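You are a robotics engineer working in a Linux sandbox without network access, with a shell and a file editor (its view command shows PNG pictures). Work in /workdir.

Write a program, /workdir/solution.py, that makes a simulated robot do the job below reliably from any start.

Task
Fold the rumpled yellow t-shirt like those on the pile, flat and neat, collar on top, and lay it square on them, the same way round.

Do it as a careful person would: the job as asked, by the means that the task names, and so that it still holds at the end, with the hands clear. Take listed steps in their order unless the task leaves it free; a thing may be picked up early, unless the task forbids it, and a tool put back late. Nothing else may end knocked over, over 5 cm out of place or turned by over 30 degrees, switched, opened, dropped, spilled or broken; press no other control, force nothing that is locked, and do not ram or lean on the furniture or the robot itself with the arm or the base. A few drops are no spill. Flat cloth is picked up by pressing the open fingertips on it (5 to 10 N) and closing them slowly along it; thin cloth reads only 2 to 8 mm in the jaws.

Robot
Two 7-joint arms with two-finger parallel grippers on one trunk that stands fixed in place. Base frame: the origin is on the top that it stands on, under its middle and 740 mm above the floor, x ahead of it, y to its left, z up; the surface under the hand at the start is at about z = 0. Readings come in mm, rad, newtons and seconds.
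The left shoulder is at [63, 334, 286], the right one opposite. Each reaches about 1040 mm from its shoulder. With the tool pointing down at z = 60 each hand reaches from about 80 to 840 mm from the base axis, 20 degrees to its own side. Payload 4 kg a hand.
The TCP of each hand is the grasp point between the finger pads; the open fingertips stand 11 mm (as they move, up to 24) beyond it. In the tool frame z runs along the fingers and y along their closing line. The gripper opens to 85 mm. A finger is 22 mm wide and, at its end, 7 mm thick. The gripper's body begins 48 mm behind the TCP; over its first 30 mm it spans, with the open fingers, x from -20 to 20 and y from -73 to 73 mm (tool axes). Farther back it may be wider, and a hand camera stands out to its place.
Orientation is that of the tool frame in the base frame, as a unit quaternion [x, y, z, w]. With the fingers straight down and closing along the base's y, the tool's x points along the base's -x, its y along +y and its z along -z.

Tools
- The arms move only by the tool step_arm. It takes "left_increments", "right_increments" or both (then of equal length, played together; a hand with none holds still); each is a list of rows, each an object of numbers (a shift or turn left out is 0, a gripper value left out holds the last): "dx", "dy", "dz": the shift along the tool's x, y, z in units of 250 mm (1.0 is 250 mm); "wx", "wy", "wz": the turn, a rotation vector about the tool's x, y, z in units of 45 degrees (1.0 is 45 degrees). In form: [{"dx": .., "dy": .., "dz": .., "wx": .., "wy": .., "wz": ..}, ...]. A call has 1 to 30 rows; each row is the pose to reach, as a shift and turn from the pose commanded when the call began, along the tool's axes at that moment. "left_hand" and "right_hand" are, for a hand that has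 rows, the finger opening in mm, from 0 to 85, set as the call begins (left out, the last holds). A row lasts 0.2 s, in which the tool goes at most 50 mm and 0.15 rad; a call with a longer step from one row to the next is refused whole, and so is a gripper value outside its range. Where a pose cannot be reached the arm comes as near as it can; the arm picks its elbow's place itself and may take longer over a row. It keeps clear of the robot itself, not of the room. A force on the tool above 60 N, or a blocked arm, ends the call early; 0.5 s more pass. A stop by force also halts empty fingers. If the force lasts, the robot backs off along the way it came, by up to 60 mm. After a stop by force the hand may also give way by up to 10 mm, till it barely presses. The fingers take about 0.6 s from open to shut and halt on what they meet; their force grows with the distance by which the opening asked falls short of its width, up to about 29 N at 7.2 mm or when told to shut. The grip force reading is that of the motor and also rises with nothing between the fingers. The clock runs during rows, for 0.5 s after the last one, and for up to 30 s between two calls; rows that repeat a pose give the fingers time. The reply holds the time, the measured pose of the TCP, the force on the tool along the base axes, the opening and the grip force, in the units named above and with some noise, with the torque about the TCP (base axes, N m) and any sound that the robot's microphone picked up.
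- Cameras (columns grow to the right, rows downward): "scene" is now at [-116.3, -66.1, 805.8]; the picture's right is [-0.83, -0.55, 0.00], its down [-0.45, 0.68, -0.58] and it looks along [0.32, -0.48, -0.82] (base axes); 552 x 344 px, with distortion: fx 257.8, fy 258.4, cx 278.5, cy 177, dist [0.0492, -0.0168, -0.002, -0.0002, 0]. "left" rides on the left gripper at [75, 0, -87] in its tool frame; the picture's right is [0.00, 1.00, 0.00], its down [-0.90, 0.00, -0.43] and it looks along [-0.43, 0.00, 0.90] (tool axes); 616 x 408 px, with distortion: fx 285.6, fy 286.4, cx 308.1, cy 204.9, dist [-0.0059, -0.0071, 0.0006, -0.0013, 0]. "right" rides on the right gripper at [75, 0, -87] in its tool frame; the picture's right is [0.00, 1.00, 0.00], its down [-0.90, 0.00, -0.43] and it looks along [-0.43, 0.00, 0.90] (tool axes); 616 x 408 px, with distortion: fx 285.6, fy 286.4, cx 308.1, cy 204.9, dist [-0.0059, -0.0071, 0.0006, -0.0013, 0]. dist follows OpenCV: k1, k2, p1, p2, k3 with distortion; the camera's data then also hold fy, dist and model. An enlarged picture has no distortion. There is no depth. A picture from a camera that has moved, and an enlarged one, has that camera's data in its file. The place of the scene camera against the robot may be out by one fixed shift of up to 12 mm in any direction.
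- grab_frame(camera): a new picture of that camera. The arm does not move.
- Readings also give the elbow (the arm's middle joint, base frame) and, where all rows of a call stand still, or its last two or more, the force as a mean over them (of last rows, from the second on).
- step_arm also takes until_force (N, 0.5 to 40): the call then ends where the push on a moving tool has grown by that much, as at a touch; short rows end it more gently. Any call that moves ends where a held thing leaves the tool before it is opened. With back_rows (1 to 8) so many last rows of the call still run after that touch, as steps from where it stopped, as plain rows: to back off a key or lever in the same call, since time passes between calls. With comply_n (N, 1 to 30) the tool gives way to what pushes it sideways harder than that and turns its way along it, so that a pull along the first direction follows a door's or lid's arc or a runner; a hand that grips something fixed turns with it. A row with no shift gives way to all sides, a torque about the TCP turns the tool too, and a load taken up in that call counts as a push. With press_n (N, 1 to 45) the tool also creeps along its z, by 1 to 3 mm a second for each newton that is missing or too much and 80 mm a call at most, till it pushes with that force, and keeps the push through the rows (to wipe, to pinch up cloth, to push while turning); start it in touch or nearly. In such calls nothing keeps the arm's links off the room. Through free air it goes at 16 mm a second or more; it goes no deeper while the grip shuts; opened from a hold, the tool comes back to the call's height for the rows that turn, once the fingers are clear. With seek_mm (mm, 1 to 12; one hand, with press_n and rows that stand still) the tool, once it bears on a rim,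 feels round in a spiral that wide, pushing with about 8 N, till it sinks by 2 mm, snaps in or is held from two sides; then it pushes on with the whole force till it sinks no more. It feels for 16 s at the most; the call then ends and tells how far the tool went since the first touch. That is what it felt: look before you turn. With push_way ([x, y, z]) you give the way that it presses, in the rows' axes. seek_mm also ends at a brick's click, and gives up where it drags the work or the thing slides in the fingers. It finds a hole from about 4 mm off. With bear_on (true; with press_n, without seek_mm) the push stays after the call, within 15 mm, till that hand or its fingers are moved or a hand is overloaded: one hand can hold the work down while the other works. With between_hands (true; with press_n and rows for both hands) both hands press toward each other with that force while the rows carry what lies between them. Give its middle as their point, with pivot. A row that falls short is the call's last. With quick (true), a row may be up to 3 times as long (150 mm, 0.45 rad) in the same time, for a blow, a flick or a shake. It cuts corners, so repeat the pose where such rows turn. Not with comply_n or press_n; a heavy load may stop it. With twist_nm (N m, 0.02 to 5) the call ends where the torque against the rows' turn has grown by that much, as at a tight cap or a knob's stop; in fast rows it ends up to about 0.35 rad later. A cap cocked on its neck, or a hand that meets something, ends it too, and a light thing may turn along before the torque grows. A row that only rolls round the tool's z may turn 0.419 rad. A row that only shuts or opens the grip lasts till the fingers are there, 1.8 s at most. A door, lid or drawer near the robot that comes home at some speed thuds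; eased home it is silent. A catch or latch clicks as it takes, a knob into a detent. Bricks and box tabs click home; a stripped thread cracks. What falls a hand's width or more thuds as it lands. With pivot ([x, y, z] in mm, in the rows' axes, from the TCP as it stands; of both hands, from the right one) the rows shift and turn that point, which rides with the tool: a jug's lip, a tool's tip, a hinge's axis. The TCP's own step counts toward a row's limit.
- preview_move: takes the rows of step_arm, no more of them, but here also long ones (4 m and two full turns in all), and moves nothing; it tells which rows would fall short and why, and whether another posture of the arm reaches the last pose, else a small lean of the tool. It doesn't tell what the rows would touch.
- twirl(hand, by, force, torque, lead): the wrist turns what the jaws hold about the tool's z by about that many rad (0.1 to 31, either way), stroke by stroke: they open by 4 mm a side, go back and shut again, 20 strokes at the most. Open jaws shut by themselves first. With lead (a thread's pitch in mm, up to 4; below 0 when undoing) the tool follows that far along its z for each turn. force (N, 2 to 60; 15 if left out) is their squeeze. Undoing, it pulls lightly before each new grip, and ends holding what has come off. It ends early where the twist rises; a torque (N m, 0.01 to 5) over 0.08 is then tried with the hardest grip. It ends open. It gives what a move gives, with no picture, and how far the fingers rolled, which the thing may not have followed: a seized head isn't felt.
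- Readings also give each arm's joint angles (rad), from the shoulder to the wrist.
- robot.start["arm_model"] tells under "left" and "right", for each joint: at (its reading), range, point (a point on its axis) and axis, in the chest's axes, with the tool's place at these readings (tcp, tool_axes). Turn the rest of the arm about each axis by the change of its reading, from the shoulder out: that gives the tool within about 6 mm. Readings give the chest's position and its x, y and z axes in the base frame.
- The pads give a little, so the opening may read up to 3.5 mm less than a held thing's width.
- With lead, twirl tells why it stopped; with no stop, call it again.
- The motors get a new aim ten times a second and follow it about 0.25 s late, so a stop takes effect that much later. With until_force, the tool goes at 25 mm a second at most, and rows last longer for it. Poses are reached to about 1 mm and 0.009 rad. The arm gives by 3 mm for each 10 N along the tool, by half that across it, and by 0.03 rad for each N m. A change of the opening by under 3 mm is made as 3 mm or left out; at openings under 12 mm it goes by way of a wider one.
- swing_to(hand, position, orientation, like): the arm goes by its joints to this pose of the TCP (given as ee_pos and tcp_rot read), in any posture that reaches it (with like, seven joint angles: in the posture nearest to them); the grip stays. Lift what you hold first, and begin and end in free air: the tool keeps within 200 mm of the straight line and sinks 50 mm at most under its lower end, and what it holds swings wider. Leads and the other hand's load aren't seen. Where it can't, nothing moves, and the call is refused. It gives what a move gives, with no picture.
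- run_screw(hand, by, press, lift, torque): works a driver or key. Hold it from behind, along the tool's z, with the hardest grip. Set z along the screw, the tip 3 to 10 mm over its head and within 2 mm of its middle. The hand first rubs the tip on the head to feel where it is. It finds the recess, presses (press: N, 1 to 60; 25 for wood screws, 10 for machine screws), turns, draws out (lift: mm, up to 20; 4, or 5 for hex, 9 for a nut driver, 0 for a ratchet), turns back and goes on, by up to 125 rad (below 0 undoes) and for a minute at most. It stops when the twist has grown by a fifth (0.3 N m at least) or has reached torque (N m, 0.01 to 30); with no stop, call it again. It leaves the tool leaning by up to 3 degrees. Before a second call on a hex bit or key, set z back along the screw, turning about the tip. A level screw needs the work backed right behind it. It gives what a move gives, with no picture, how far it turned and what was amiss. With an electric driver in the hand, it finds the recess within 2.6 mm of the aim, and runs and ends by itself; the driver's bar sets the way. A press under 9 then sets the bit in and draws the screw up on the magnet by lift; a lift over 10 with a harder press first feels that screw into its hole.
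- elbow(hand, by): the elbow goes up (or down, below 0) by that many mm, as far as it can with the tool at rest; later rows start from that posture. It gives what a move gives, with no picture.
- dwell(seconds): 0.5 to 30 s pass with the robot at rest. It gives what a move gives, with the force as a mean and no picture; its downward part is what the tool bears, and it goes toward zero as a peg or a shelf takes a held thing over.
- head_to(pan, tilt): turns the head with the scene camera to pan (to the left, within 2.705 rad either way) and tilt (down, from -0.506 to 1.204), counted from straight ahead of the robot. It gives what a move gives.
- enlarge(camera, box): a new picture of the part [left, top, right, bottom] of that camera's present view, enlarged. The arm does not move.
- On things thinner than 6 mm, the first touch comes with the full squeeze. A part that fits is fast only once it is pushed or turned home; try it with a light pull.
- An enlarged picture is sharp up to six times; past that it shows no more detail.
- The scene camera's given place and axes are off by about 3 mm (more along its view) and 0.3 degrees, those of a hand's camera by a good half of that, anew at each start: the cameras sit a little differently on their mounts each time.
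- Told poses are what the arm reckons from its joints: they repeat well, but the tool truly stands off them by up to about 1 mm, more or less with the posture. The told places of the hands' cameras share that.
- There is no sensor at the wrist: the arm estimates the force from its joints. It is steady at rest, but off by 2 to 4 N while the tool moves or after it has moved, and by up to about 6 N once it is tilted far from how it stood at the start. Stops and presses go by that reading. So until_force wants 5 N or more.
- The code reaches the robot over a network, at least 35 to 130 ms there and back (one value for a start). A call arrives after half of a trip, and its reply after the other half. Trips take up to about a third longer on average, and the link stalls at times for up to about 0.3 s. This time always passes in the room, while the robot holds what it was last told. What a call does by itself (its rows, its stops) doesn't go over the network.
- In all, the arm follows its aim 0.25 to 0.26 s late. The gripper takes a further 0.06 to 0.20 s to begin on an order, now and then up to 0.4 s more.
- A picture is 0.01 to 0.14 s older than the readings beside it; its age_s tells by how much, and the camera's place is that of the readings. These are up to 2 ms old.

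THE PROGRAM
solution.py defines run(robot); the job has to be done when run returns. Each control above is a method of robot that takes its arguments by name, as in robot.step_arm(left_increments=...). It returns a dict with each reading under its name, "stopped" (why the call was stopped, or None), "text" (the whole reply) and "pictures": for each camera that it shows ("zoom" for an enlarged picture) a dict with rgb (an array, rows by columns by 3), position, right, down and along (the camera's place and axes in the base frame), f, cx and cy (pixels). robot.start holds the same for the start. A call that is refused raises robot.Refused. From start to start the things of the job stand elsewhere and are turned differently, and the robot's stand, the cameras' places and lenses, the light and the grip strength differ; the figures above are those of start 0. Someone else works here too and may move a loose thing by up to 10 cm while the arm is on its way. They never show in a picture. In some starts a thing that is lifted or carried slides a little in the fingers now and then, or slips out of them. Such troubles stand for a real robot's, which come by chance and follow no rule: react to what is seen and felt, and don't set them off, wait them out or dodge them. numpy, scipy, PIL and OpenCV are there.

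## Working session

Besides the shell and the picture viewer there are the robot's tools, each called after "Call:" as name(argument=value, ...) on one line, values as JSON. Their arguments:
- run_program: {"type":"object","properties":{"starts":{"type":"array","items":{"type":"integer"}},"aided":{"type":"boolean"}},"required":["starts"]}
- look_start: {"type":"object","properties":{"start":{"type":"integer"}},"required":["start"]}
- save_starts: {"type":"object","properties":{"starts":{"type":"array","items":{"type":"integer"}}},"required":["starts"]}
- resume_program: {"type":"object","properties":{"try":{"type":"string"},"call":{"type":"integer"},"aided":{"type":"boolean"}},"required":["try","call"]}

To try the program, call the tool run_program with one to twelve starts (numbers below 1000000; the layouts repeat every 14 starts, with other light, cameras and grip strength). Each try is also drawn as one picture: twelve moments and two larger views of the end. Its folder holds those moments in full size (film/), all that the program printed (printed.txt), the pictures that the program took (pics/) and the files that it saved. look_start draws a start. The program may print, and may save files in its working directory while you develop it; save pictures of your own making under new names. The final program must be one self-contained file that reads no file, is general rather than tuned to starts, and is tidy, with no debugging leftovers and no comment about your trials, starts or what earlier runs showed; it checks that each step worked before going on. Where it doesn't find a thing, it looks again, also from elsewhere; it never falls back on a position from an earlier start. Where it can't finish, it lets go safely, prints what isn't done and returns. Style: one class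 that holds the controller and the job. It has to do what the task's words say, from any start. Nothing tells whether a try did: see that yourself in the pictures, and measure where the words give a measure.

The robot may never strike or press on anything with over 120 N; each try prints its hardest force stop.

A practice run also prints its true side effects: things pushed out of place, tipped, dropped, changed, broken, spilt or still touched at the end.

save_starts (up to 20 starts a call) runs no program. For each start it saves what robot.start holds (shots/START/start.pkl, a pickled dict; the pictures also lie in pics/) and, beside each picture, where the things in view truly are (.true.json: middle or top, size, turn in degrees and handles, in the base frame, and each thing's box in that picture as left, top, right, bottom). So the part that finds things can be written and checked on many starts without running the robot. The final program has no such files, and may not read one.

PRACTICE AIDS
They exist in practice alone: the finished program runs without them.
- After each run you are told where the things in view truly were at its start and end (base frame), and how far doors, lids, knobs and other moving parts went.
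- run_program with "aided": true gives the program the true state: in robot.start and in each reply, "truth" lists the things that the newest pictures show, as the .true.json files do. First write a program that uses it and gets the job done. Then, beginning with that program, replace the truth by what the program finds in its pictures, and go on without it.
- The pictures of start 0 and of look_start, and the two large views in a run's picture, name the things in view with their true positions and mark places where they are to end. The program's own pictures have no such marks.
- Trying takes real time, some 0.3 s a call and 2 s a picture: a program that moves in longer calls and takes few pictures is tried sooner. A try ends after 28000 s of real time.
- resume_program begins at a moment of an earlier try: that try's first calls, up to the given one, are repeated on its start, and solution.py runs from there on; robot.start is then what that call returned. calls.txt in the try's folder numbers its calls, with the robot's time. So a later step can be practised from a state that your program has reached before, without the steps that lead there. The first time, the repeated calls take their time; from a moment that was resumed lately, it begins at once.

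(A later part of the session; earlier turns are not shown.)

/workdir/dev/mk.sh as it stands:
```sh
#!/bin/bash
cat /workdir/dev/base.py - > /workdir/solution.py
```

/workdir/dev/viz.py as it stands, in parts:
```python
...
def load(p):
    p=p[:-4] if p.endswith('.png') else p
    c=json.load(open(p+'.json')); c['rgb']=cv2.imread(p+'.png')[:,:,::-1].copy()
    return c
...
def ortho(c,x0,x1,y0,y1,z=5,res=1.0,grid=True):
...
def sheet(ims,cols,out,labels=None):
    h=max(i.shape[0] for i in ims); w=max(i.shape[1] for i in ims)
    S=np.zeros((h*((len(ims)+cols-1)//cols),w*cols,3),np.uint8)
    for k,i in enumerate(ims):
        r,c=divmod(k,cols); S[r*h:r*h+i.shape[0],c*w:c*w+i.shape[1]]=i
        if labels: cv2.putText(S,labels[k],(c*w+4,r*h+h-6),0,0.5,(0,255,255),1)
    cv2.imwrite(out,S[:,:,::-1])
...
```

View /workdir/v/s.png

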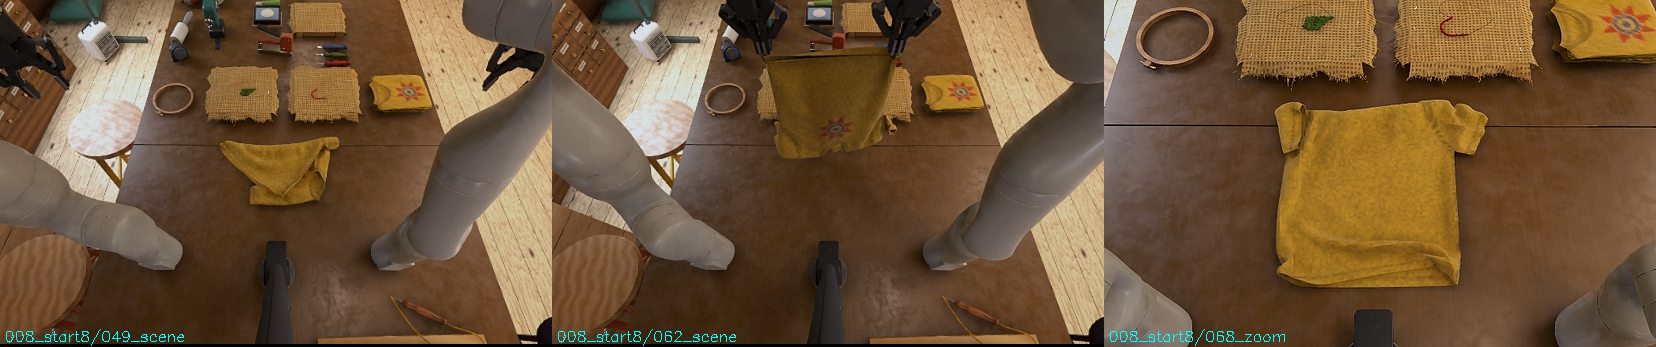

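```bash
cd /workdir; cat > dev/base.py <<'EOF'
import time
import numpy as np
import cv2
from scipy.spatial.transform import Rotation as Rot
LOG = open("log.txt", "w")
def print(*a):
    LOG.write(" ".join(str(x) for x in a) + "\n"); LOG.flush()

HANDS = ("left", "right")
SHOULDER = {"left": np.array([60, 330, 286.0]), "right": np.array([60, -330, 286.0])}
UPPER, FORE, TOOL = 420.8, 314.3, 309.5
DOWN = Rot.from_quat([0, 1, 0, 0])


def unit(a):
    return np.array([np.cos(a), np.sin(a)])


def wrap(a, period=2 * np.pi):
    return (a + period / 2) % period - period / 2


def rotation(q):
    """q = x, y, z, yaw, lean x, lean y; the fingers lean toward the lean vector."""
    return Rot.from_rotvec([q[5], -q[4], 0]) * Rot.from_rotvec([0, 0, q[3]]) * DOWN


def axis(lean):
    t = np.hypot(*lean)
    return np.array([*(np.asarray(lean) * np.sinc(t / np.pi)), -np.cos(t)])


def strain(h, p, lean):
    """How far (mm) the pose lies outside the comfortable range of the arm."""
    a = axis(lean)
    w = np.asarray(p[:3]) - TOOL * a - SHOULDER[h]
    d, r = np.linalg.norm(w), np.hypot(*w[:2])
    e = np.arctan2(w[2], r) - np.arccos(np.clip((d * d + FORE ** 2 - UPPER ** 2) / (2 * FORE * d), -1, 1))
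    fore = np.array([*(w[:2] / r * np.cos(e)), np.sin(e)])
    return max(272 - d, d - 715, 300 * (np.arccos(np.clip(fore @ a, -1, 1)) - 1.92), 170 - r)


def azimuth(h, p):
    return np.arctan2(p[1] - SHOULDER[h][1], p[0] - SHOULDER[h][0])


def reachable(h, q, way=None):
    """The pose, leaned along `way` (else toward or from the shoulder) just enough to be in reach."""
    q = np.array(q, float)
    way = unit(azimuth(h, q)) if way is None else way
    tries = [q[4:] + s * t * way for t in np.arange(0, 1.3, 0.01) for s in (1, -1)]
    best = None
    for lean in tries:
        s = strain(h, q, lean)
        if best is None or s < best[0]:
            best = (s, lean)
        if s <= 0:
            break
    q[4:] = best[1]
    return q


class Base:
    def __init__(self, robot):
        self.robot = robot
        self.r = robot.start
        self.cmd = {}
        if "time" not in self.r:
            self.r = robot.dwell(seconds=0.5)
        self.sync()

    def sync(self, hands=HANDS):
        for h in hands:
            rot = Rot.from_quat(self.r[h + "_tcp_rot"])
            a = rot.apply([0, 0, 1])
            lean = a[:2] / np.sinc(np.arccos(np.clip(-a[2], -1, 1)) / np.pi)
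            yaw = (Rot.from_rotvec([lean[1], -lean[0], 0]).inv() * rot * DOWN.inv()).as_rotvec()[2]
            near = self.cmd[h][3] if h in self.cmd else azimuth(h, self.pos(h)) + np.pi + self.r[h + "_joint angles"][6] * (-1 if h == "left" else 1)
            self.cmd[h] = np.array([*self.pos(h), near + wrap(yaw - near), *lean])

    def pos(self, h):
        return np.array(self.r[h + "_ee_pos"], float)

    def log(self, tag=""):
        r = self.r
        print(f"[{r['time']:.1f}] {tag}", *(f"| {h[0]} p={np.round(r[h+'_ee_pos']).astype(int).tolist()} F={r[h+'_ft_force']} w={r[h+'_width']} g={r[h+'_gripper_force']}" for h in HANDS), r["stopped"] or "")
        if r.get("truth"):
            try:
                o = self.truth()
                print("     truth", np.array(o["own_corners"], int).tolist(), np.array(o["neck"], int).tolist(), o["lies_open"], o["top_z"])
            except StopIteration:
                pass

    def truth(self, name="yellow t-shirt"):
        t = self.r["truth"]
        t = t["things"] if isinstance(t, dict) else t
        return next(o for o in t if o["name"] == name)

    def play(self, paths, grips=None, **kw):
        n = len(next(iter(paths.values())))
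        for i in range(0, n, 30):
            args = dict(kw)
            for h, path in paths.items():
                back = rotation(self.cmd[h]).inv()
                args[h + "_increments"] = [dict(zip(("dx", "dy", "dz", "wx", "wy", "wz"), map(float, (
                    *back.apply(q[:3] - self.cmd[h][:3]) / 250, *(back * rotation(q)).as_rotvec() / (np.pi / 4))))) for q in path[i:i + 30]]
                if grips and h in grips:
                    args[h + "_hand"] = float(grips[h])
            self.r = self.robot.step_arm(**args)
            note = [l for l in self.r["text"].split("\n") if not l.startswith(("left_", "right_", "time", "chest", "head", "left joints", "right joints"))]
            if note:
                print("   note:", note)
            for h, path in paths.items():
                self.cmd[h] = path[i:i + 30][-1].copy()
                if self.r["stopped"] or note or "press_n" in kw:
                    self.sync([h])
            if self.r["stopped"]:
                break
        return self.r

    def move(self, goals, step=45.0, grips=None, hold=0, fast=False, **kw):
        """goals: hand -> pose or list of poses; a short pose keeps the rest."""
        turn = 0.14
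        if fast:
            step, turn, kw["quick"] = 130, 0.4, True
        goals = {h: g if np.ndim(g[0]) else [g] for h, g in goals.items()}
        paths = {h: [] for h in goals}
        at = {h: self.cmd[h] for h in goals}
        for k in range(len(next(iter(goals.values())))):
            to = {h: np.array([*g[k], *at[h][len(g[k]):]], float) for h, g in goals.items()}
            n = int(max(max(np.linalg.norm((to[h] - at[h])[:3]) / step, np.linalg.norm((to[h] - at[h])[3:]) / turn) for h in goals)) + 1
            while True:
                seg = {h: [at[h]] + [reachable(h, at[h] + (to[h] - at[h]) * i / n) for i in range(1, n + 1)] for h in goals}
                if n > 80 or all(np.linalg.norm(np.diff(s, axis=0)[:, 3:], axis=1).max() < turn * 1.05 for s in seg.values()):
                    break
                n += 1
            for h in goals:
                paths[h] += seg[h][1:]
                at[h] = seg[h][-1]
        for h in goals:
            paths[h] += [paths[h][-1]] * hold
        return self.play(paths, grips, **kw)

    def grip(self, grips, rows=1, **kw):
        return self.play({h: [self.cmd[h]] * rows for h in grips}, grips, **kw)

    def shot(self, cam):
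        return self.robot.grab_frame(camera=cam)["pictures"][cam]

    def zoom(self, cam, box):
        return self.robot.enlarge(camera=cam, box=[int(v) for v in box])["pictures"]["zoom"]

    def head(self, pan, tilt):
        self.r = self.robot.head_to(pan=pan, tilt=tilt)

    def pose(self, h, p, line=None, near=None):
        """Tool at p, closing along the direction angle `line`, with level fingertips."""
        yaw = azimuth(h, p) + np.pi if near is None else near
        if line is None:
            return reachable(h, [*p, yaw, 0, 0])
        yaw += wrap(line - np.pi / 2 - yaw, np.pi)
        return reachable(h, [*p, yaw, 0, 0], unit(yaw))

    def shut(self, hands, **kw):
        self.grip({h: 0 for h in hands}, rows=2, **kw)
        for _ in range(5):
            if all(self.r[h + "_gripper_force"] > 14 for h in hands):
                break
            self.grip({h: 0 for h in hands}, rows=1)
        self.log("shut")

    def pinch(self, pts, width=35, press=7):
        """pts: hand -> (xy, line angle)"""
        goal = {h: self.pose(h, [*xy, 28], a) for h, (xy, a) in pts.items()}
        self.move({h: q + [0, 0, 70, 0, 0, 0] for h, q in goal.items()}, grips={h: width for h in pts}, fast=True)
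        self.move(goal, step=35)
        self.grip({h: width for h in pts}, rows=2, press_n=press)
        self.log("pressed")
        self.shut(pts, press_n=press)
EOF
dev/mk.sh <<'EOF'

def run(robot):
    b = Base(robot)
    b.move({h: [*b.cmd[h][:2], 520] for h in HANDS}, fast=True)
    b.move({"left": b.pose("left", [300, 300, 560], np.pi/2, near=np.pi), "right": b.pose("right", [300, -300, 560], np.pi/2, near=np.pi)}, fast=True)
    b.log("up")
    b.shot("left"); b.shot("right")
    b.move({"left": b.pose("left", [170, 640, 560]), "right": b.pose("right", [170, -640, 560])}, fast=True)
    b.log("park")
    print(b.r["left_joint angles"], b.r["right_joint angles"], b.r["left_elbow"], b.r["right_elbow"])
    for pan in (-0.6, 0.6, 0):
        b.head(pan, 1.05)
        b.shot("scene")
    c = b.truth()["centre"]
    h = "left" if c[1] > 0 else "right"
    b.move({h: b.pose(h, [c[0] + 30, c[1], 400])}, fast=True)
    b.shot(h)
    c = [(c[0] + 680) / 2 + 60, (c[1] + (690 if c[1] > 0 else -485)) / 2]
    b.move({h: b.pose(h, [c[0], c[1], 350])}, fast=True)
    b.shot(h)
    b.log("pile")
EOF
```

```text
(no output)
```

Call:
run_program(starts=[0,2,4,5,7,11], aided=true)

```text
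start 0: the program ran to its end; ended at 15 s after 15 calls; force stops 0; side effects: none; picture: runs/009_start0/film.png
truly, at the start (base frame, mm): yellow t-shirt middle [379.0, -457.0, 26.0], its own corners (two of the hem, then the upper outer ends) [[362.0, -449.0, 1.0], [391.0, -510.0, 1.0], [409.0, -547.0, 5.0], [321.0, -378.0, 1.0]], the middle of its top edge [369.0, -572.0, 1.0], 24% lying open; heart practice frame middle [681.0, -187.0, 25.0], turned 90.0 degrees; leaf practice frame middle [678.0, 139.0, 25.0], turned 90.0 degrees; folded yellow t-shirt middle [682.0, -485.0, 31.0], turned 1.0 degrees
truly, at the end (base frame, mm): yellow t-shirt middle [379.0, -457.0, 26.0], its own corners (two of the hem, then the upper outer ends) [[362.0, -449.0, 1.0], [391.0, -510.0, 1.0], [409.0, -547.0, 5.0], [321.0, -378.0, 1.0]], the middle of its top edge [369.0, -572.0, 1.0], 24% lying open; folded yellow t-shirt middle [682.0, -485.0, 31.0], turned 1.0 degrees; folded yellow t-shirt middle [689.0, -474.0, 10.0], turned -1.0 degrees; heart practice frame middle [681.0, -187.0, 25.0], turned 90.0 degrees

start 2: the program ran to its end; ended at 16 s after 15 calls; force stops 0; side effects: none; picture: runs/009_start2/film.png
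truly, at the start (base frame, mm): yellow t-shirt middle [574.0, 393.0, 26.0], its own corners (two of the hem, then the upper outer ends) [[567.0, 375.0, 1.0], [625.0, 408.0, 1.0], [661.0, 430.0, 5.0], [500.0, 327.0, 1.0]], the middle of its top edge [689.0, 392.0, 1.0], 24% lying open; heart practice frame middle [387.0, 681.0, 25.0], turned 180.0 degrees; maple punch needle middle [581.0, -86.0, 11.0], turned 155.0 degrees; folded yellow t-shirt middle [685.0, 681.0, 31.0], turned 91.0 degrees; yarn ball middle [505.0, -252.0, 34.0], turned -150.0 degrees; folded yellow t-shirt middle [674.0, 689.0, 10.0], turned 89.0 degrees
truly, at the end (base frame, mm): yellow t-shirt middle [574.0, 393.0, 26.0], its own corners (two of the hem, then the upper outer ends) [[567.0, 375.0, 1.0], [625.0, 408.0, 1.0], [661.0, 430.0, 5.0], [500.0, 327.0, 1.0]], the middle of its top edge [689.0, 392.0, 1.0], 24% lying open; folded yellow t-shirt middle [685.0, 681.0, 31.0], turned 91.0 degrees; folded yellow t-shirt middle [674.0, 689.0, 10.0], turned 89.0 degrees

start 4: the program ran to its end; ended at 16 s after 15 calls; force stops 0; side effects: none; picture: runs/009_start4/film.png
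truly, at the start (base frame, mm): yellow t-shirt middle [324.0, -465.0, 26.0], its own corners (two of the hem, then the upper outer ends) [[307.0, -457.0, 1.0], [334.0, -518.0, 1.0], [352.0, -556.0, 5.0], [266.0, -385.0, 1.0]], the middle of its top edge [311.0, -580.0, 1.0], 24% lying open; heart practice frame middle [581.0, -187.0, 25.0], turned 90.0 degrees; leaf practice frame middle [578.0, 139.0, 25.0], turned 90.0 degrees; folded yellow t-shirt middle [582.0, -485.0, 31.0], turned 1.0 degrees; folded yellow t-shirt middle [589.0, -474.0, 10.0], turned -1.0 degrees
truly, at the end (base frame, mm): yellow t-shirt middle [324.0, -465.0, 26.0], its own corners (two of the hem, then the upper outer ends) [[307.0, -457.0, 1.0], [334.0, -518.0, 1.0], [352.0, -556.0, 5.0], [266.0, -385.0, 1.0]], the middle of its top edge [311.0, -580.0, 1.0], 24% lying open; folded yellow t-shirt middle [582.0, -485.0, 31.0], turned 1.0 degrees; folded yellow t-shirt middle [589.0, -474.0, 10.0], turned -1.0 degrees; heart practice frame middle [581.0, -187.0, 25.0], turned 90.0 degrees

start 5: the program ran to its end; ended at 18 s after 15 calls; force stops 0; side effects: none; picture: runs/009_start5/film.png
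truly, at the start (base frame, mm): yellow t-shirt middle [610.0, 389.0, 26.0], its own corners (two of the hem, then the upper outer ends) [[601.0, 372.0, 1.0], [663.0, 398.0, 1.0], [701.0, 415.0, 5.0], [529.0, 332.0, 1.0]], the middle of its top edge [725.0, 374.0, 1.0], 24% lying open; heart practice frame middle [387.0, 681.0, 25.0], turned 180.0 degrees; maple punch needle middle [581.0, -86.0, 11.0], turned 155.0 degrees; yarn ball middle [505.0, -252.0, 34.0], turned -150.0 degrees; folded yellow t-shirt middle [685.0, 681.0, 31.0], turned 91.0 degrees
truly, at the end (base frame, mm): yellow t-shirt middle [610.0, 389.0, 26.0], its own corners (two of the hem, then the upper outer ends) [[601.0, 372.0, 1.0], [663.0, 398.0, 1.0], [701.0, 415.0, 5.0], [529.0, 332.0, 1.0]], the middle of its top edge [725.0, 374.0, 1.0], 24% lying open; folded yellow t-shirt middle [685.0, 681.0, 31.0], turned 91.0 degrees; folded yellow t-shirt middle [674.0, 689.0, 10.0], turned 89.0 degrees

start 7: the program ran to its end; ended at 16 s after 15 calls; force stops 0; side effects: none; picture: runs/009_start7/film.png
truly, at the start (base frame, mm): yellow t-shirt middle [597.0, 374.0, 26.0], its own corners (two of the hem, then the upper outer ends) [[593.0, 355.0, 1.0], [646.0, 396.0, 1.0], [679.0, 422.0, 5.0], [532.0, 299.0, 1.0]], the middle of its top edge [711.0, 388.0, 1.0], 24% lying open; heart practice frame middle [337.0, 681.0, 25.0], turned 180.0 degrees; maple punch needle middle [531.0, -86.0, 11.0], turned 155.0 degrees; yarn ball middle [455.0, -252.0, 34.0], turned -150.0 degrees; folded yellow t-shirt middle [635.0, 681.0, 31.0], turned 91.0 degrees; folded yellow t-shirt middle [624.0, 689.0, 10.0], turned 89.0 degrees
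truly, at the end (base frame, mm): yellow t-shirt middle [597.0, 374.0, 26.0], its own corners (two of the hem, then the upper outer ends) [[593.0, 355.0, 1.0], [646.0, 396.0, 1.0], [679.0, 422.0, 5.0], [532.0, 299.0, 1.0]], the middle of its top edge [711.0, 388.0, 1.0], 24% lying open; folded yellow t-shirt middle [635.0, 681.0, 31.0], turned 91.0 degrees; folded yellow t-shirt middle [624.0, 689.0, 10.0], turned 89.0 degrees

start 11: the program ran to its end; ended at 17 s after 15 calls; force stops 0; side effects: none; picture: runs/009_start11/film.png
truly, at the start (base frame, mm): yellow t-shirt middle [505.0, -504.0, 26.0], its own corners (two of the hem, then the upper outer ends) [[487.0, -497.0, 1.0], [522.0, -554.0, 1.0], [544.0, -590.0, 5.0], [438.0, -431.0, 1.0]], the middle of its top edge [507.0, -619.0, 1.0], 24% lying open; folded yellow t-shirt middle [782.0, -584.0, 31.0], turned 1.0 degrees
truly, at the end (base frame, mm): yellow t-shirt middle [505.0, -504.0, 26.0], its own corners (two of the hem, then the upper outer ends) [[487.0, -497.0, 1.0], [522.0, -554.0, 1.0], [544.0, -590.0, 5.0], [438.0, -431.0, 1.0]], the middle of its top edge [507.0, -619.0, 1.0], 24% lying open; folded yellow t-shirt middle [782.0, -584.0, 31.0], turned 1.0 degrees; folded yellow t-shirt middle [790.0, -574.0, 10.0], turned -1.0 degrees; heart practice frame middle [781.0, -286.0, 25.0], turned 90.0 degrees
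```

```bash
cd /workdir; ls -l --time-style=full-iso runs/009*/solution.py | cut -c30-; grep -v truth runs/009_start2/log.txt; grep note runs/009*/log.txt; ls runs/009_start2/pics/*.png; python3 - <<'EOF'
import sys; sys.path.insert(0,'dev')
from viz import *
ims=[]
for s in (4,7):
    fs=sorted(glob.glob(f'runs/009_start{s}/pics/*.png'))[3:]
    ims.append(ortho(load(fs[4]),-200,950,-800,850,z=0,res=2))
for s in (4,7):
    fs=sorted(glob.glob(f'runs/009_start{s}/pics/*.png'))[3:]
    ims.append(ortho(load(fs[1]),-200,950,-800,850,z=0,res=2))
sheet(ims,2,'v/s.png')
EOF
```

```text
 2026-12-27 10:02:21.993536693 +0000 runs/009_start0/solution.py
 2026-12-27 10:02:21.896829792 +0000 runs/009_start11/solution.py
 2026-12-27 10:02:24.137847621 +0000 runs/009_start2/solution.py
 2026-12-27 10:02:21.437566520 +0000 runs/009_start4/solution.py
 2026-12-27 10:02:22.403381431 +0000 runs/009_start5/solution.py
 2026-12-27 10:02:24.527050091 +0000 runs/009_start7/solution.py
[5.4] up | l p=[299, 300, 560] F=[0.9, -2.3, -0.5] w=85.2 g=0.1 | r p=[301, -300, 561] F=[0.5, -0.4, -0.7] w=85.2 g=0.0 
[7.4] park | l p=[169, 641, 560] F=[-1.2, -3.0, -1.1] w=85.2 g=0.1 | r p=[170, -639, 561] F=[1.8, -1.4, -1.3] w=85.2 g=0.0 
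[-0.183, -0.033, 1.016, 1.063, 0.037, 1.918, -0.014] [-0.098, -0.042, 1.075, 1.059, 0.052, 1.925, -0.03] [50.0, 336.8, 707.0] [47.0, -337.8, 705.9]
[16.2] pile | l p=[687, 541, 351] F=[-1.6, -1.9, -0.8] w=85.2 g=0.0 | r p=[170, -639, 561] F=[1.6, -1.2, -1.2] w=85.2 g=0.1 
runs/009_start2/pics/000_left.png
runs/009_start2/pics/000_right.png
runs/009_start2/pics/000_scene.png
runs/009_start2/pics/004_left.png
runs/009_start2/pics/005_right.png
runs/009_start2/pics/008_scene.png
runs/009_start2/pics/010_scene.png
runs/009_start2/pics/012_scene.png
runs/009_start2/pics/014_left.png
runs/009_start2/pics/016_left.png
```

View /workdir/v/s.png

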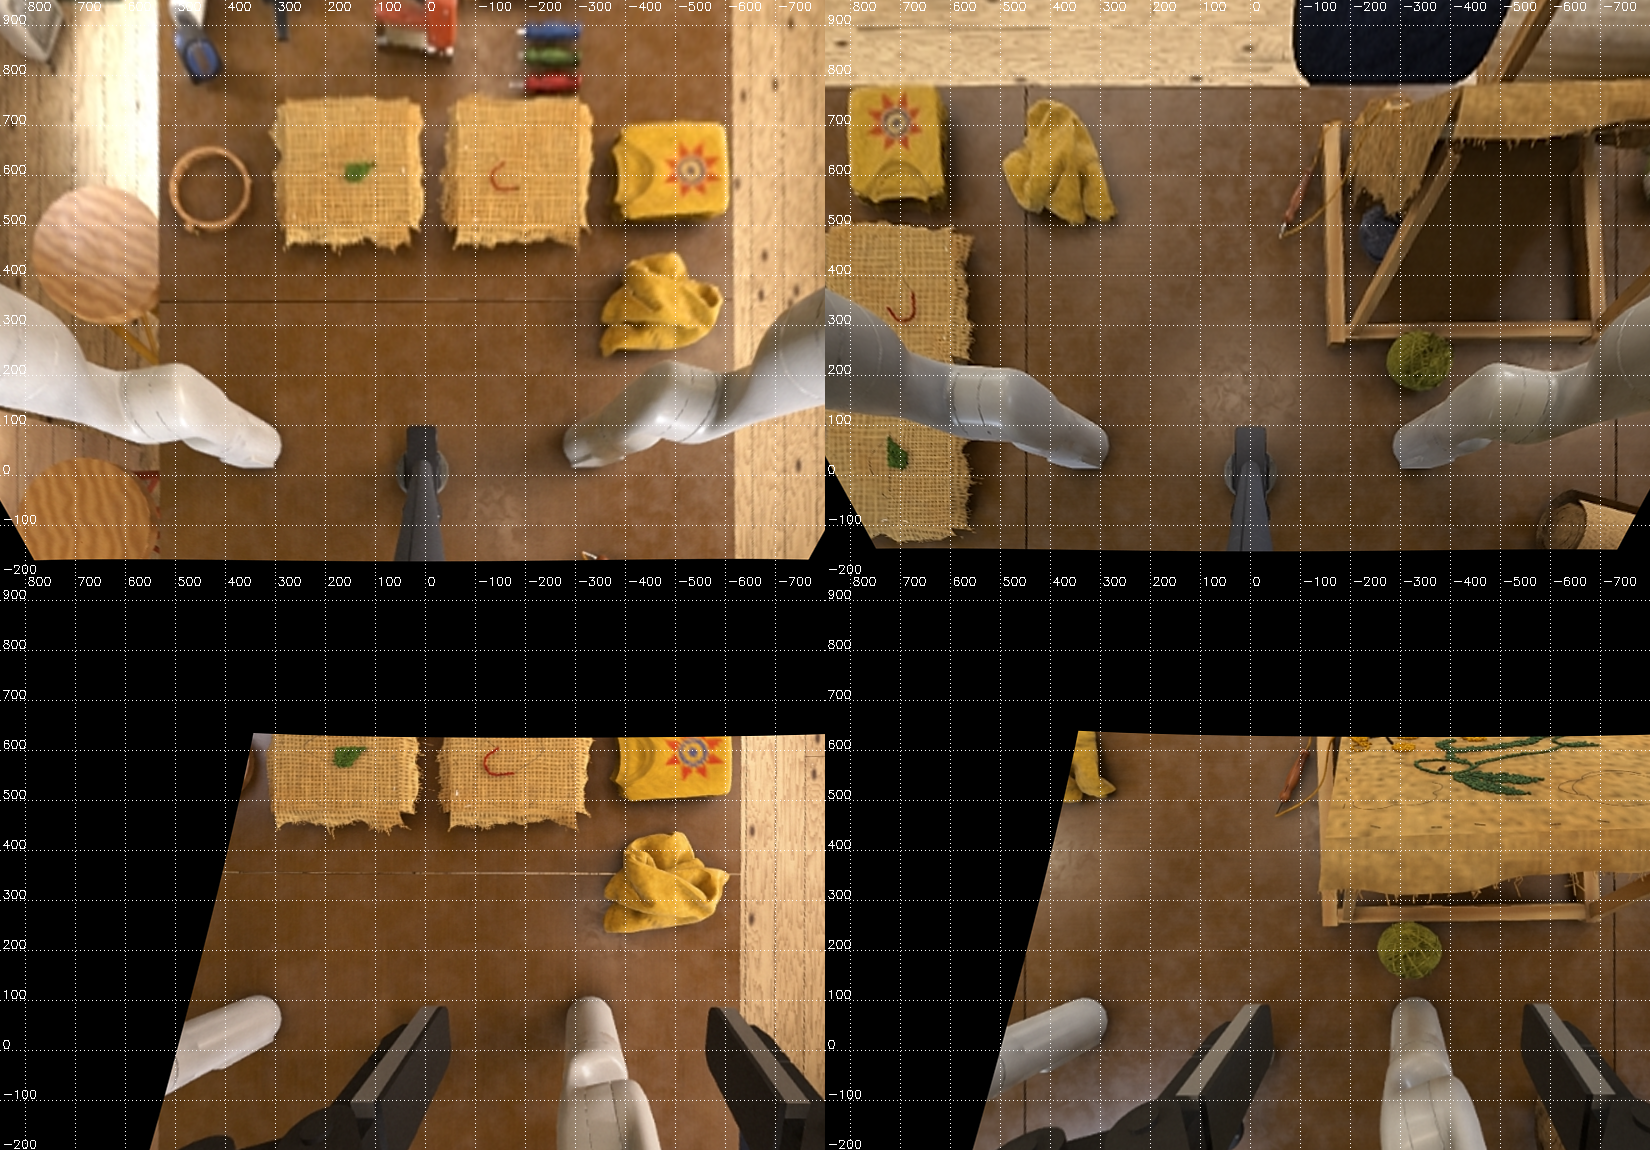

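```bash
cd /workdir; tail -15 runs/008_start8/calls.txt | tr '\n' ';'; dev/mk.sh <<'EOF'

def run(robot):
    b = Base(robot)
    print(b.cmd)
    def both(pts, w=140):
        return {"left": [[x, w, z] for x, z in pts], "right": [[x, -w, z] for x, z in pts]}
    b.move(both([(420, 510), (530, 510)]), hold=3)
    b.log("up")
    b.move(both([(510, 440), (85, 45), (80, 30)], 138))
    b.log("laid")
    b.grip({"left": 45, "right": 45})
    b.move({h: b.cmd[h] + [20, 0, 120, 0, 0, 0] for h in HANDS})
    b.move({"left": [200, 330, 450, b.cmd["left"][3], 0, 0], "right": [300, -20, 480, b.cmd["right"][3], 0, 0]}, grips={"left": 85, "right": 85}, fast=True)
    b.shot("right")
    b.zoom("right", [130, 20, 490, 330])
    b.log("end")
EOF
```

```text
35 57.5 s grab_frame;36 59.2 s step_arm;37 60.4 s step_arm;38 61.6 s step_arm;39 63.1 s step_arm;40 64.1 s step_arm;41 68.5 s step_arm;42 70.2 s step_arm;43 75.8 s step_arm;44 79.2 s step_arm;45 79.2 s grab_frame;46 88.4 s step_arm;47 89.6 s step_arm;48 94.7 s step_arm;49 94.7 s enlarge;
```

Call:
resume_program(try="runs/008_start8", call=44, aided=true)

```text
start 8: the program ran to its end; ended at 91 s after 7 calls; force stops 0; side effects: none; picture: runs/010_start8/film.png
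truly, at the start (base frame, mm): yellow t-shirt middle [404.0, -424.0, 26.0], its own corners (two of the hem, then the upper outer ends) [[386.0, -417.0, 1.0], [420.0, -475.0, 1.0], [442.0, -511.0, 5.0], [339.0, -350.0, 1.0]], the middle of its top edge [404.0, -539.0, 1.0], 24% lying open; heart practice frame middle [681.0, -186.0, 25.0], turned 90.0 degrees; folded yellow t-shirt middle [682.0, -485.0, 31.0], turned 1.0 degrees; folded yellow t-shirt middle [689.0, -474.0, 10.0], turned -1.0 degrees; leaf practice frame middle [678.0, 140.0, 25.0], turned 90.0 degrees
truly, at the end (base frame, mm): yellow t-shirt middle [280.0, 12.0, 4.0], its own corners (two of the hem, then the upper outer ends) [[59.0, -140.0, 5.0], [71.0, 159.0, 16.0], [386.0, 243.0, 10.0], [396.0, -211.0, 8.0]], the middle of its top edge [479.0, 16.0, 2.0], 92% lying open
```

```bash
cd /workdir; d=$(ls -d runs/* | tail -1); echo $d; cat $d/calls.txt | tail -8 | tr '\n' ';'; cat $d/log.txt; python3 - $d <<'EOF'
import sys; sys.path.insert(0,'dev')
from viz import *
fs=sorted(glob.glob(sys.argv[1]+'/pics/*.png'))
sheet([ortho(load(f),0,620,-320,320,z=4,res=1) for f in fs[-2:]],2,'v/s.png')
EOF
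```

```text
runs/010_start8
44 79.2 s step_arm;45 81.4 s step_arm;46 85.3 s step_arm;47 87.4 s step_arm;48 88.6 s step_arm;49 90.7 s step_arm;50 90.8 s grab_frame;51 90.8 s enlarge;{'left': array([ 3.97700000e+02,  1.37600000e+02,  4.46200000e+02,  3.14159265e+00,
       -3.99998933e-03,  3.99998933e-03]), 'right': array([ 3.99500000e+02, -1.39700000e+02,  4.50100000e+02,  3.14559265e+00,
       -2.01198525e-03,  5.99595603e-03])}
[81.4] up | l p=[530, 140, 510] F=[0.1, -3.8, -1.3] w=2.8 g=26.0 | r p=[531, -140, 510] F=[0.1, 3.1, -0.2] w=4.8 g=4.3 
     truth [[519, -141, 496], [546, 140, 494], [537, 161, 144], [544, -214, 172]] [516, -16, 85] 0.14 502.0
[85.3] laid | l p=[82, 140, 30] F=[0.3, -2.4, 5.3] w=2.8 g=26.4 | r p=[80, -139, 30] F=[2.9, 2.2, -0.1] w=4.4 g=3.9 
     truth [[68, -143, 18], [99, 146, 15], [388, 241, 9], [403, -210, 8]] [481, 16, 2] 0.92 25.0
[90.7] end | l p=[201, 332, 450] F=[-1.7, -0.2, 0.7] w=85.1 g=0.0 | r p=[301, -20, 479] F=[1.3, 0.9, -0.2] w=84.9 g=0.1 
     truth [[59, -140, 5], [71, 159, 16], [386, 243, 10], [396, -211, 8]] [479, 16, 2] 0.92 25.0
```

View /workdir/v/s.png

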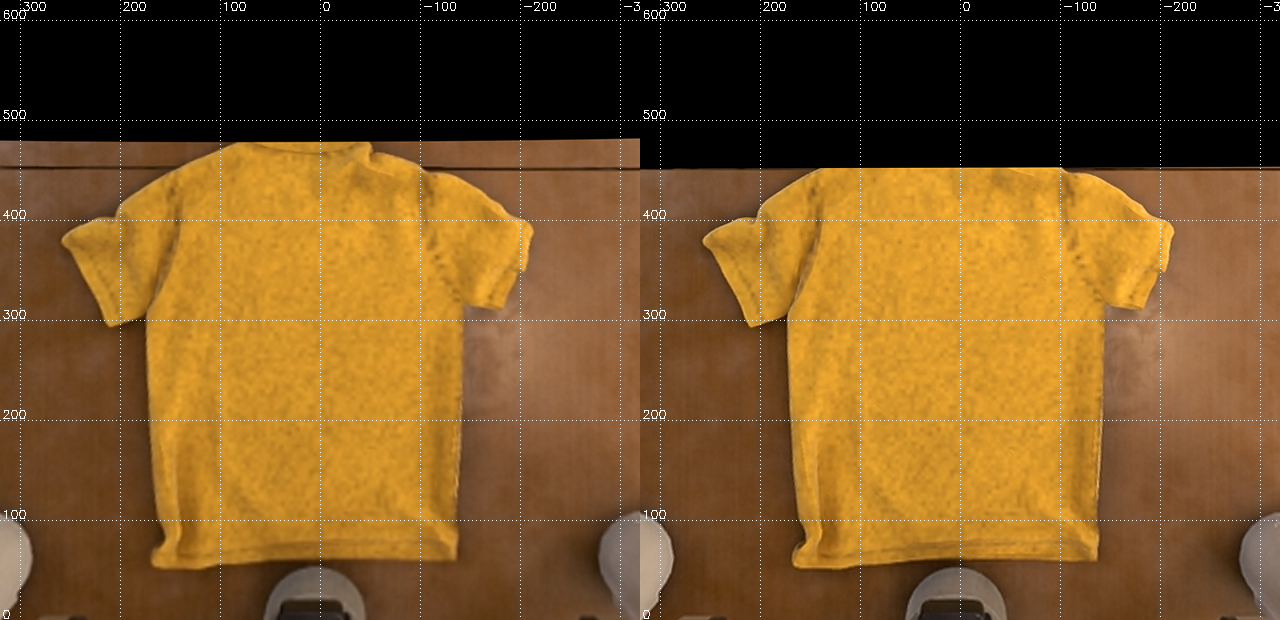

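```bash
cd /workdir; dev/mk.sh <<'EOF'

def look(b, h="right"):
    o = "left" if h == "right" else "right"
    s = 1 if h == "right" else -1
    b.move({o: b.pose(o, [220, 380 * s, 450]), h: [340, -20 * s, 480, np.pi, 0.25, 0]}, grips={"left": 85, "right": 85}, fast=True)
    b.zoom(h, [150, 20, 470, 330])
    b.log("look")

def fold(b, pts, line, s):
    b.pinch(pts, width=26)
    way = {}
    for h in pts:
        q = b.cmd[h]
        r = abs(q[1] - line)
        way[h] = [[q[0], line + s * r * 0.8, 26 + 0.45 * r], [q[0], line + s * 0.1 * r, 26 + 0.8 * r], [q[0], line - s * r * 0.6, 34 + 0.45 * r], [q[0], line - s * (r - 8), 34]]
    b.move(way, step=25)
    b.log("over")
    b.grip({h: 30 for h in pts})
    b.move({h: b.cmd[h] + [0, 0, 110, 0, 0, 0] for h in pts}, step=30)
    b.log("off")

def run(robot):
    b = Base(robot)
    b.move({"left": b.pose("left", [150, 200, 200], np.pi / 2), "right": b.pose("right", [378, 200, 250], np.pi / 2)}, fast=True)
    fold(b, {"left": ([85, 150], np.pi / 2), "right": ([372, 232], np.pi / 2)}, 109, 1)
    look(b)
    b.move({"right": b.pose("right", [150, -200, 200], np.pi / 2), "left": b.pose("left", [378, -100, 250], np.pi / 2)}, fast=True)
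    fold(b, {"right": ([85, -120], np.pi / 2), "left": ([385, -190], np.pi / 2)}, -79, -1)
    look(b, "left")
EOF
cat > dev/last.sh <<'EOF'
#!/bin/bash
# usage: last.sh n x0 x1 y0 y1 z res
cd /workdir; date; d=$(ls -d runs/* | tail -1); echo $d; tail -1 $d/calls.txt; cut -c1-330 $d/log.txt
python3 - $d "$@" <<'PY'
import sys; sys.path.insert(0,'dev')
from viz import *
fs=sorted(glob.glob(sys.argv[1]+'/pics/*.png'))
n,x0,x1,y0,y1,z,res=map(float,sys.argv[2:9])
sheet([ortho(load(f),x0,x1,y0,y1,z=z,res=res) for f in fs[-int(n):]],min(3,int(n)),'v/s.png')
PY
EOF
chmod +x dev/last.sh
```

```text
(no output)
```

Call:
resume_program(try="runs/010_start8", call=49, aided=true)

```text
start 8: the program crashed; ended at 120 s after 17 calls; force stops 0; side effects: none; picture: runs/011_start8/film.png
truly, at the start (base frame, mm): yellow t-shirt middle [404.0, -424.0, 26.0], its own corners (two of the hem, then the upper outer ends) [[386.0, -417.0, 1.0], [420.0, -475.0, 1.0], [442.0, -511.0, 5.0], [339.0, -350.0, 1.0]], the middle of its top edge [404.0, -539.0, 1.0], 24% lying open; heart practice frame middle [681.0, -186.0, 25.0], turned 90.0 degrees; folded yellow t-shirt middle [682.0, -485.0, 31.0], turned 1.0 degrees; folded yellow t-shirt middle [689.0, -474.0, 10.0], turned -1.0 degrees; leaf practice frame middle [678.0, 140.0, 25.0], turned 90.0 degrees
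truly, at the end (base frame, mm): yellow t-shirt middle [280.0, 12.0, 4.0], its own corners (two of the hem, then the upper outer ends) [[59.0, -140.0, 5.0], [71.0, 159.0, 16.0], [386.0, 243.0, 10.0], [396.0, -211.0, 8.0]], the middle of its top edge [479.0, 16.0, 2.0], 92% lying open
Traceback (most recent call last):
  File "solution.py", line 207, in run
    fold(b, {"right": ([85, -120], np.pi / 2), "left": ([385, -190], np.pi / 2)}, -79, -1)
    ~~~~^^^^^^^^^^^^^^^^^^^^^^^^^^^^^^^^^^^^^^^^^^^^^^^^^^^^^^^^^^^^^^^^^^^^^^^^^^^^^^^^^^
  File "solution.py", line 195, in fold
    b.move(way, step=25)
    ~~~~~~^^^^^^^^^^^^^^
  File "solution.py", line 142, in move
    return self.play(paths, grips, **kw)
           ~~~~~~~~~^^^^^^^^^^^^^^^^^^^^
  File "solution.py", line 109, in play
    self.r = self.robot.step_arm(**args)
             ~~~~~~~~~~~~~~~~~~~^^^^^^^^
Refused: row 1 steps farther than a row can; nothing moved
```

```bash
/workdir/dev/last.sh 2 20 540 -250 250 8 0.9
```

```text
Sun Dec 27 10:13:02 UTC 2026
runs/011_start8
65 119.9 s step_arm
   note: ['left hand out of reach, approached as far as the arm can: row 2 (row 2: the arm would meet the other arm; short by 34.0 mm and 0.14 rad)', 'right hand out of reach, approached as far as the arm can: row 2 (row 2: the arm would meet the other arm; short by 46.0 mm and 0.0 rad)', 'the right forearm leant on something, u
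   note: ['left hand out of reach, approached as far as the arm can: row 2 (row 2: the arm would meet the other arm; short by 14.0 mm and 0.035 rad)', 'right hand out of reach, approached as far as the arm can: row 2 (row 2: the arm would meet the other arm; short by 11.0 mm and 0.0 rad)', 'stops so far: 2', 'stopped in row 2 (l
   note: ['stops so far: 2']
[98.7] pressed | l p=[112, 173, 130] F=[0.4, -1.9, 0.0] w=26.0 g=0.0 | r p=[377, 220, 157] F=[1.6, 1.0, 0.3] w=26.0 g=0.0 
     truth [[59, -140, 5], [71, 159, 16], [386, 243, 10], [396, -211, 8]] [479, 16, 2] 0.92 25.0
   note: ['stops so far: 2']
[100.0] shut | l p=[110, 173, 126] F=[0.5, -2.2, -0.6] w=0.0 g=20.3 | r p=[377, 220, 151] F=[1.1, 2.1, 1.6] w=0.0 g=19.9 
     truth [[59, -140, 5], [71, 159, 16], [386, 243, 10], [396, -211, 8]] [479, 16, 2] 0.92 25.0
   note: ['left hand out of reach, approached as far as the arm can: row 2 (row 2: the arm would meet the other arm; short by 11.0 mm and 0.017 rad)', 'stops so far: 2']
[101.5] over | l p=[110, 169, 102] F=[-0.2, -0.6, -0.9] w=0.0 g=19.7 | r p=[378, 209, 114] F=[0.3, 1.0, -0.1] w=0.0 g=19.7 
     truth [[59, -140, 5], [71, 159, 16], [386, 243, 10], [396, -211, 8]] [479, 16, 2] 0.92 25.0
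   note: ['stops so far: 2']
   note: ['left hand out of reach, approached as far as the arm can: row 2 (row 2: the arm would meet the other arm; short by 21.0 mm and 0.0 rad)', 'stops so far: 2']
[104.3] off | l p=[110, 169, 136] F=[-0.5, 1.0, 0.0] w=29.9 g=0.0 | r p=[377, 208, 168] F=[1.1, 1.0, 1.6] w=29.9 g=0.1 
     truth [[59, -140, 5], [71, 159, 16], [386, 243, 10], [396, -211, 8]] [479, 16, 2] 0.92 25.0
   note: ['stops so far: 3', "stopped in row 2 (left hand): the arm was blocked (arm near the robot's body); the commanded pose is now the measured one"]
[106.1] look | l p=[136, 219, 213] F=[0.5, -0.7, 1.3] w=85.1 g=0.1 | r p=[369, 153, 247] F=[0.2, -0.4, 0.8] w=85.1 g=0.1 stopped in row 2 (left hand): the arm was blocked (arm near the robot's body); the commanded pose is now the measured one
     truth [[59, -140, 5], [71, 159, 16], [386, 243, 10], [396, -211, 8]] [479, 16, 2] 0.92 25.0
   note: ['left hand out of reach, approached as far as the arm can: row 1 (row 1: the arm would meet the other arm; short by 29.0 mm and 0.017 rad)', 'stops so far: 3']
   note: ['left hand out of reach, approached as far as the arm can: row 1 (row 1: the arm would meet the other arm; short by 83.0 mm and 0.052 rad)', 'stops so far: 3']
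   note: ['left hand out of reach, approached as far as the arm can: row 2 (row 2: the arm would meet the other arm; short by 18.0 mm and 0.017 rad)', 'stops so far: 3']
   note: ['stops so far: 3']
[117.7] pressed | l p=[208, 105, 186] F=[-8.3, -2.9, 2.4] w=25.5 g=0.5 | r p=[234, -2, 170] F=[8.9, 3.1, -0.6] w=26.0 g=0.9 
     truth [[59, -140, 5], [71, 159, 16], [386, 243, 10], [396, -211, 8]] [479, 16, 2] 0.92 25.0
   note: ['stops so far: 3']
[119.1] shut | l p=[207, 104, 182] F=[-8.4, -5.9, 3.4] w=0.0 g=20.9 | r p=[233, -1, 166] F=[8.9, 5.7, -1.4] w=0.0 g=20.7 
     truth [[59, -140, 5], [71, 159, 16], [386, 243, 10], [396, -211, 8]] [479, 16, 2] 0.92 25.0
   note: ['left hand out of reach, approached as far as the arm can: row 1 (row 1: the arm would meet the other arm; short by 8.0 mm and 0.0 rad)', 'stops so far: 3']
```

View /workdir/v/s.png

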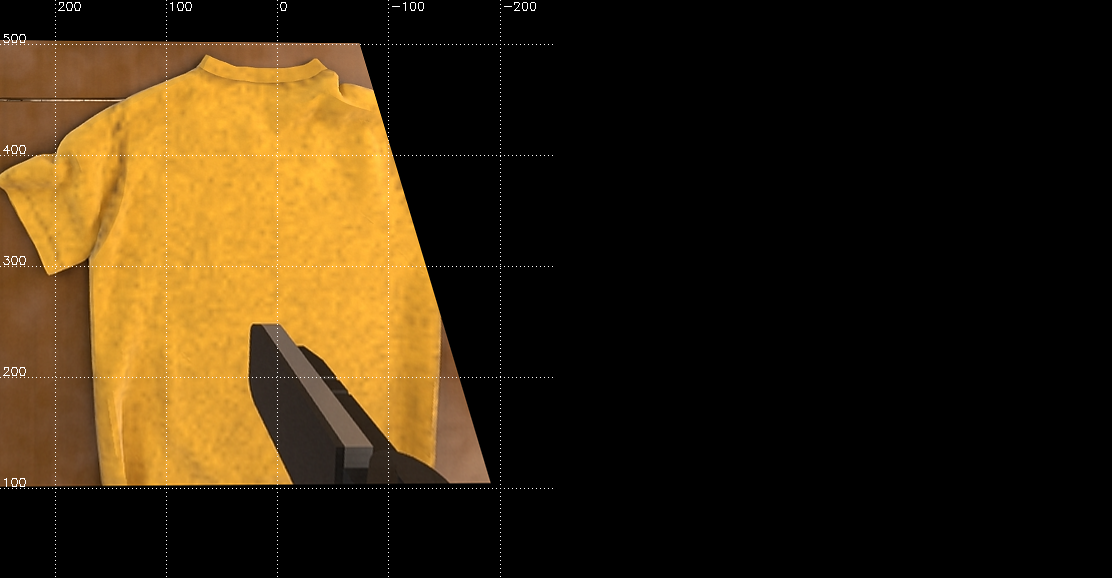

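```bash
cd /workdir; python3 - <<'EOF'
s=open('dev/base.py').read()
s=s.replace('"left joints", "right joints"))]','"left joints", "right joints", "stops so far"))]')
s=s.replace('''                print("   note:", note)
''','''                print("   note:", note)
                if "meet" in str(note) or "blocked" in str(note):
                    raise SystemExit
''')
open('dev/base.py','w').write(s)
EOF
dev/mk.sh <<'EOF'

def look(b, h):
    o = "left" if h == "right" else "right"
    s = 1 if h == "right" else -1
    b.move({o: b.pose(o, [250, 330 * s, 350]), h: b.pose(h, [350, -220 * s, 350])}, grips={"left": 85, "right": 85}, fast=True)
    b.move({h: [370, -20 * s, 450, np.pi, 0.25, 0]}, fast=True)
    b.zoom(h, [150, 20, 470, 330])
    b.log("look")

def fold(b, pts, line, s):
    b.pinch(pts, width=26)
    print(b.r["left_elbow"], b.r["right_elbow"])
    way = {}
    for h in pts:
        q = b.cmd[h]
        r = abs(q[1] - line)
        way[h] = [[q[0], line + s * r * 0.8, 26 + 0.45 * r], [q[0], line + s * 0.1 * r, 26 + 0.8 * r], [q[0], line - s * r * 0.6, 34 + 0.45 * r], [q[0], line - s * (r - 8), 34]]
    b.move(way, step=25)
    b.log("over")
    b.grip({h: 30 for h in pts})
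    b.move({h: b.cmd[h] + [0, 0, 110, 0, 0, 0] for h in pts}, step=30)
    b.log("off")

def run(robot):
    b = Base(robot)
    b.move({"right": b.pose("right", [150, -30, 200], np.pi / 2, near=np.pi), "left": b.pose("left", [378, 240, 250], np.pi / 2)}, fast=True)
    fold(b, {"right": ([88, 150], np.pi / 2), "left": ([372, 232], np.pi / 2)}, 109, 1)
    b.move({"left": b.pose("left", [350, 300, 250])}, fast=True)
    look(b, "right")
    b.move({"right": b.pose("right", [378, -220, 250], np.pi / 2)}, fast=True)
    b.move({"left": b.pose("left", [150, 30, 200], np.pi / 2, near=np.pi)}, fast=True)
    fold(b, {"left": ([88, -120], np.pi / 2), "right": ([385, -190], np.pi / 2)}, -79, -1)
    b.move({"right": b.pose("right", [350, -300, 250])}, fast=True)
    look(b, "left")
EOF
```

```text
(no output)
```

Call:
resume_program(try="runs/010_start8", call=49, aided=true)

```text
start 8: the program ran to its end; ended at 134 s after 25 calls; force stops 0; side effects: none; picture: runs/012_start8/film.png
truly, at the start (base frame, mm): yellow t-shirt middle [404.0, -424.0, 26.0], its own corners (two of the hem, then the upper outer ends) [[386.0, -417.0, 1.0], [420.0, -475.0, 1.0], [442.0, -511.0, 5.0], [339.0, -350.0, 1.0]], the middle of its top edge [404.0, -539.0, 1.0], 24% lying open; heart practice frame middle [681.0, -186.0, 25.0], turned 90.0 degrees; folded yellow t-shirt middle [682.0, -485.0, 31.0], turned 1.0 degrees; folded yellow t-shirt middle [689.0, -474.0, 10.0], turned -1.0 degrees; leaf practice frame middle [678.0, 140.0, 25.0], turned 90.0 degrees
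truly, at the end (base frame, mm): yellow t-shirt middle [276.0, 13.0, 8.0], its own corners (two of the hem, then the upper outer ends) [[59.0, -59.0, 21.0], [68.0, 56.0, 23.0], [372.0, 19.0, 21.0], [393.0, 10.0, 21.0]], the middle of its top edge [476.0, 20.0, 2.0], 55% lying open
```

```bash
/workdir/dev/last.sh 2 20 540 -250 250 8 0.9
```

```text
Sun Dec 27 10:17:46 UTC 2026
runs/012_start8
74 133.7 s enlarge
[96.3] pressed | l p=[372, 233, 26] F=[1.8, -1.7, 4.0] w=26.5 g=0.7 | r p=[89, 152, 27] F=[0.1, 0.9, 5.6] w=26.5 g=0.7 
     truth [[59, -140, 5], [74, 152, 19], [388, 244, 3], [396, -211, 8]] [479, 16, 2] 0.92 25.0
[97.5] shut | l p=[373, 232, 26] F=[0.7, -1.4, 8.2] w=2.3 g=26.0 | r p=[89, 152, 27] F=[0.0, 0.3, 7.5] w=2.8 g=25.7 
     truth [[58, -140, 4], [77, 154, 17], [386, 235, 1], [395, -210, 9]] [477, 19, 2] 0.93 26.0
[255.1, 162.0, 618.9] [-25.2, -29.1, 566.9]
[100.9] over | l p=[371, -6, 31] F=[-0.8, 0.1, 1.4] w=2.8 g=25.6 | r p=[89, 73, 31] F=[0.7, 1.4, 1.5] w=2.8 g=25.5 
     truth [[58, -140, 3], [77, 74, 21], [381, 5, 8], [395, -210, 9]] [478, 18, 2] 0.73 30.0
[103.5] off | l p=[371, -6, 142] F=[-0.7, 0.4, 0.1] w=29.7 g=0.0 | r p=[89, 73, 142] F=[0.9, 1.1, 0.0] w=29.7 g=0.1 
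     truth [[57, -141, 3], [69, 72, 23], [374, -2, 26], [395, -209, 10]] [477, 19, 2] 0.75 31.0
[109.3] look | l p=[249, 331, 348] F=[0.6, -1.0, -0.8] w=85.1 g=0.0 | r p=[370, -21, 449] F=[1.1, 1.2, 1.3] w=85.1 g=0.0 
     truth [[57, -141, 3], [69, 72, 23], [374, -1, 26], [395, -209, 10]] [477, 19, 2] 0.75 31.0
[116.7] pressed | l p=[86, -120, 26] F=[-1.7, -1.4, 6.9] w=26.5 g=0.3 | r p=[385, -191, 26] F=[-0.4, 2.1, 5.7] w=26.0 g=0.2 
     truth [[57, -143, 4], [69, 72, 23], [374, -1, 26], [396, -210, 1]] [477, 19, 2] 0.75 31.0
[118.6] shut | l p=[86, -120, 27] F=[-0.3, -3.2, 7.2] w=2.3 g=18.2 | r p=[386, -191, 26] F=[-0.4, 1.6, 8.4] w=2.1 g=21.9 
     truth [[66, -134, 8], [69, 63, 23], [373, -4, 26], [397, -194, 0]] [477, 19, 2] 0.73 31.0
[81.9, 50.9, 601.0] [228.9, -95.9, 591.8]
[122.9] over | l p=[86, -46, 33] F=[0.0, -1.7, 1.5] w=2.3 g=18.4 | r p=[385, 25, 33] F=[0.6, -0.4, 1.1] w=2.1 g=21.9 
     truth [[67, -55, 19], [69, 63, 23], [373, 9, 5], [395, 19, 5]] [477, 19, 2] 0.53 50.0
[126.4] off | l p=[87, -46, 142] F=[-0.8, -1.4, -0.6] w=30.4 g=0.0 | r p=[385, 24, 143] F=[0.4, 1.8, 0.9] w=29.9 g=0.0 
     truth [[59, -59, 21], [68, 56, 23], [372, 19, 21], [393, 10, 21]] [476, 20, 2] 0.55 35.0
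[133.7] look | l p=[371, 20, 448] F=[-1.7, -1.2, 0.7] w=84.9 g=0.1 | r p=[249, -331, 347] F=[0.9, 1.5, -0.1] w=85.1 g=0.2 
     truth [[59, -59, 21], [68, 56, 23], [372, 19, 21], [393, 10, 21]] [476, 20, 2] 0.55 35.0
```

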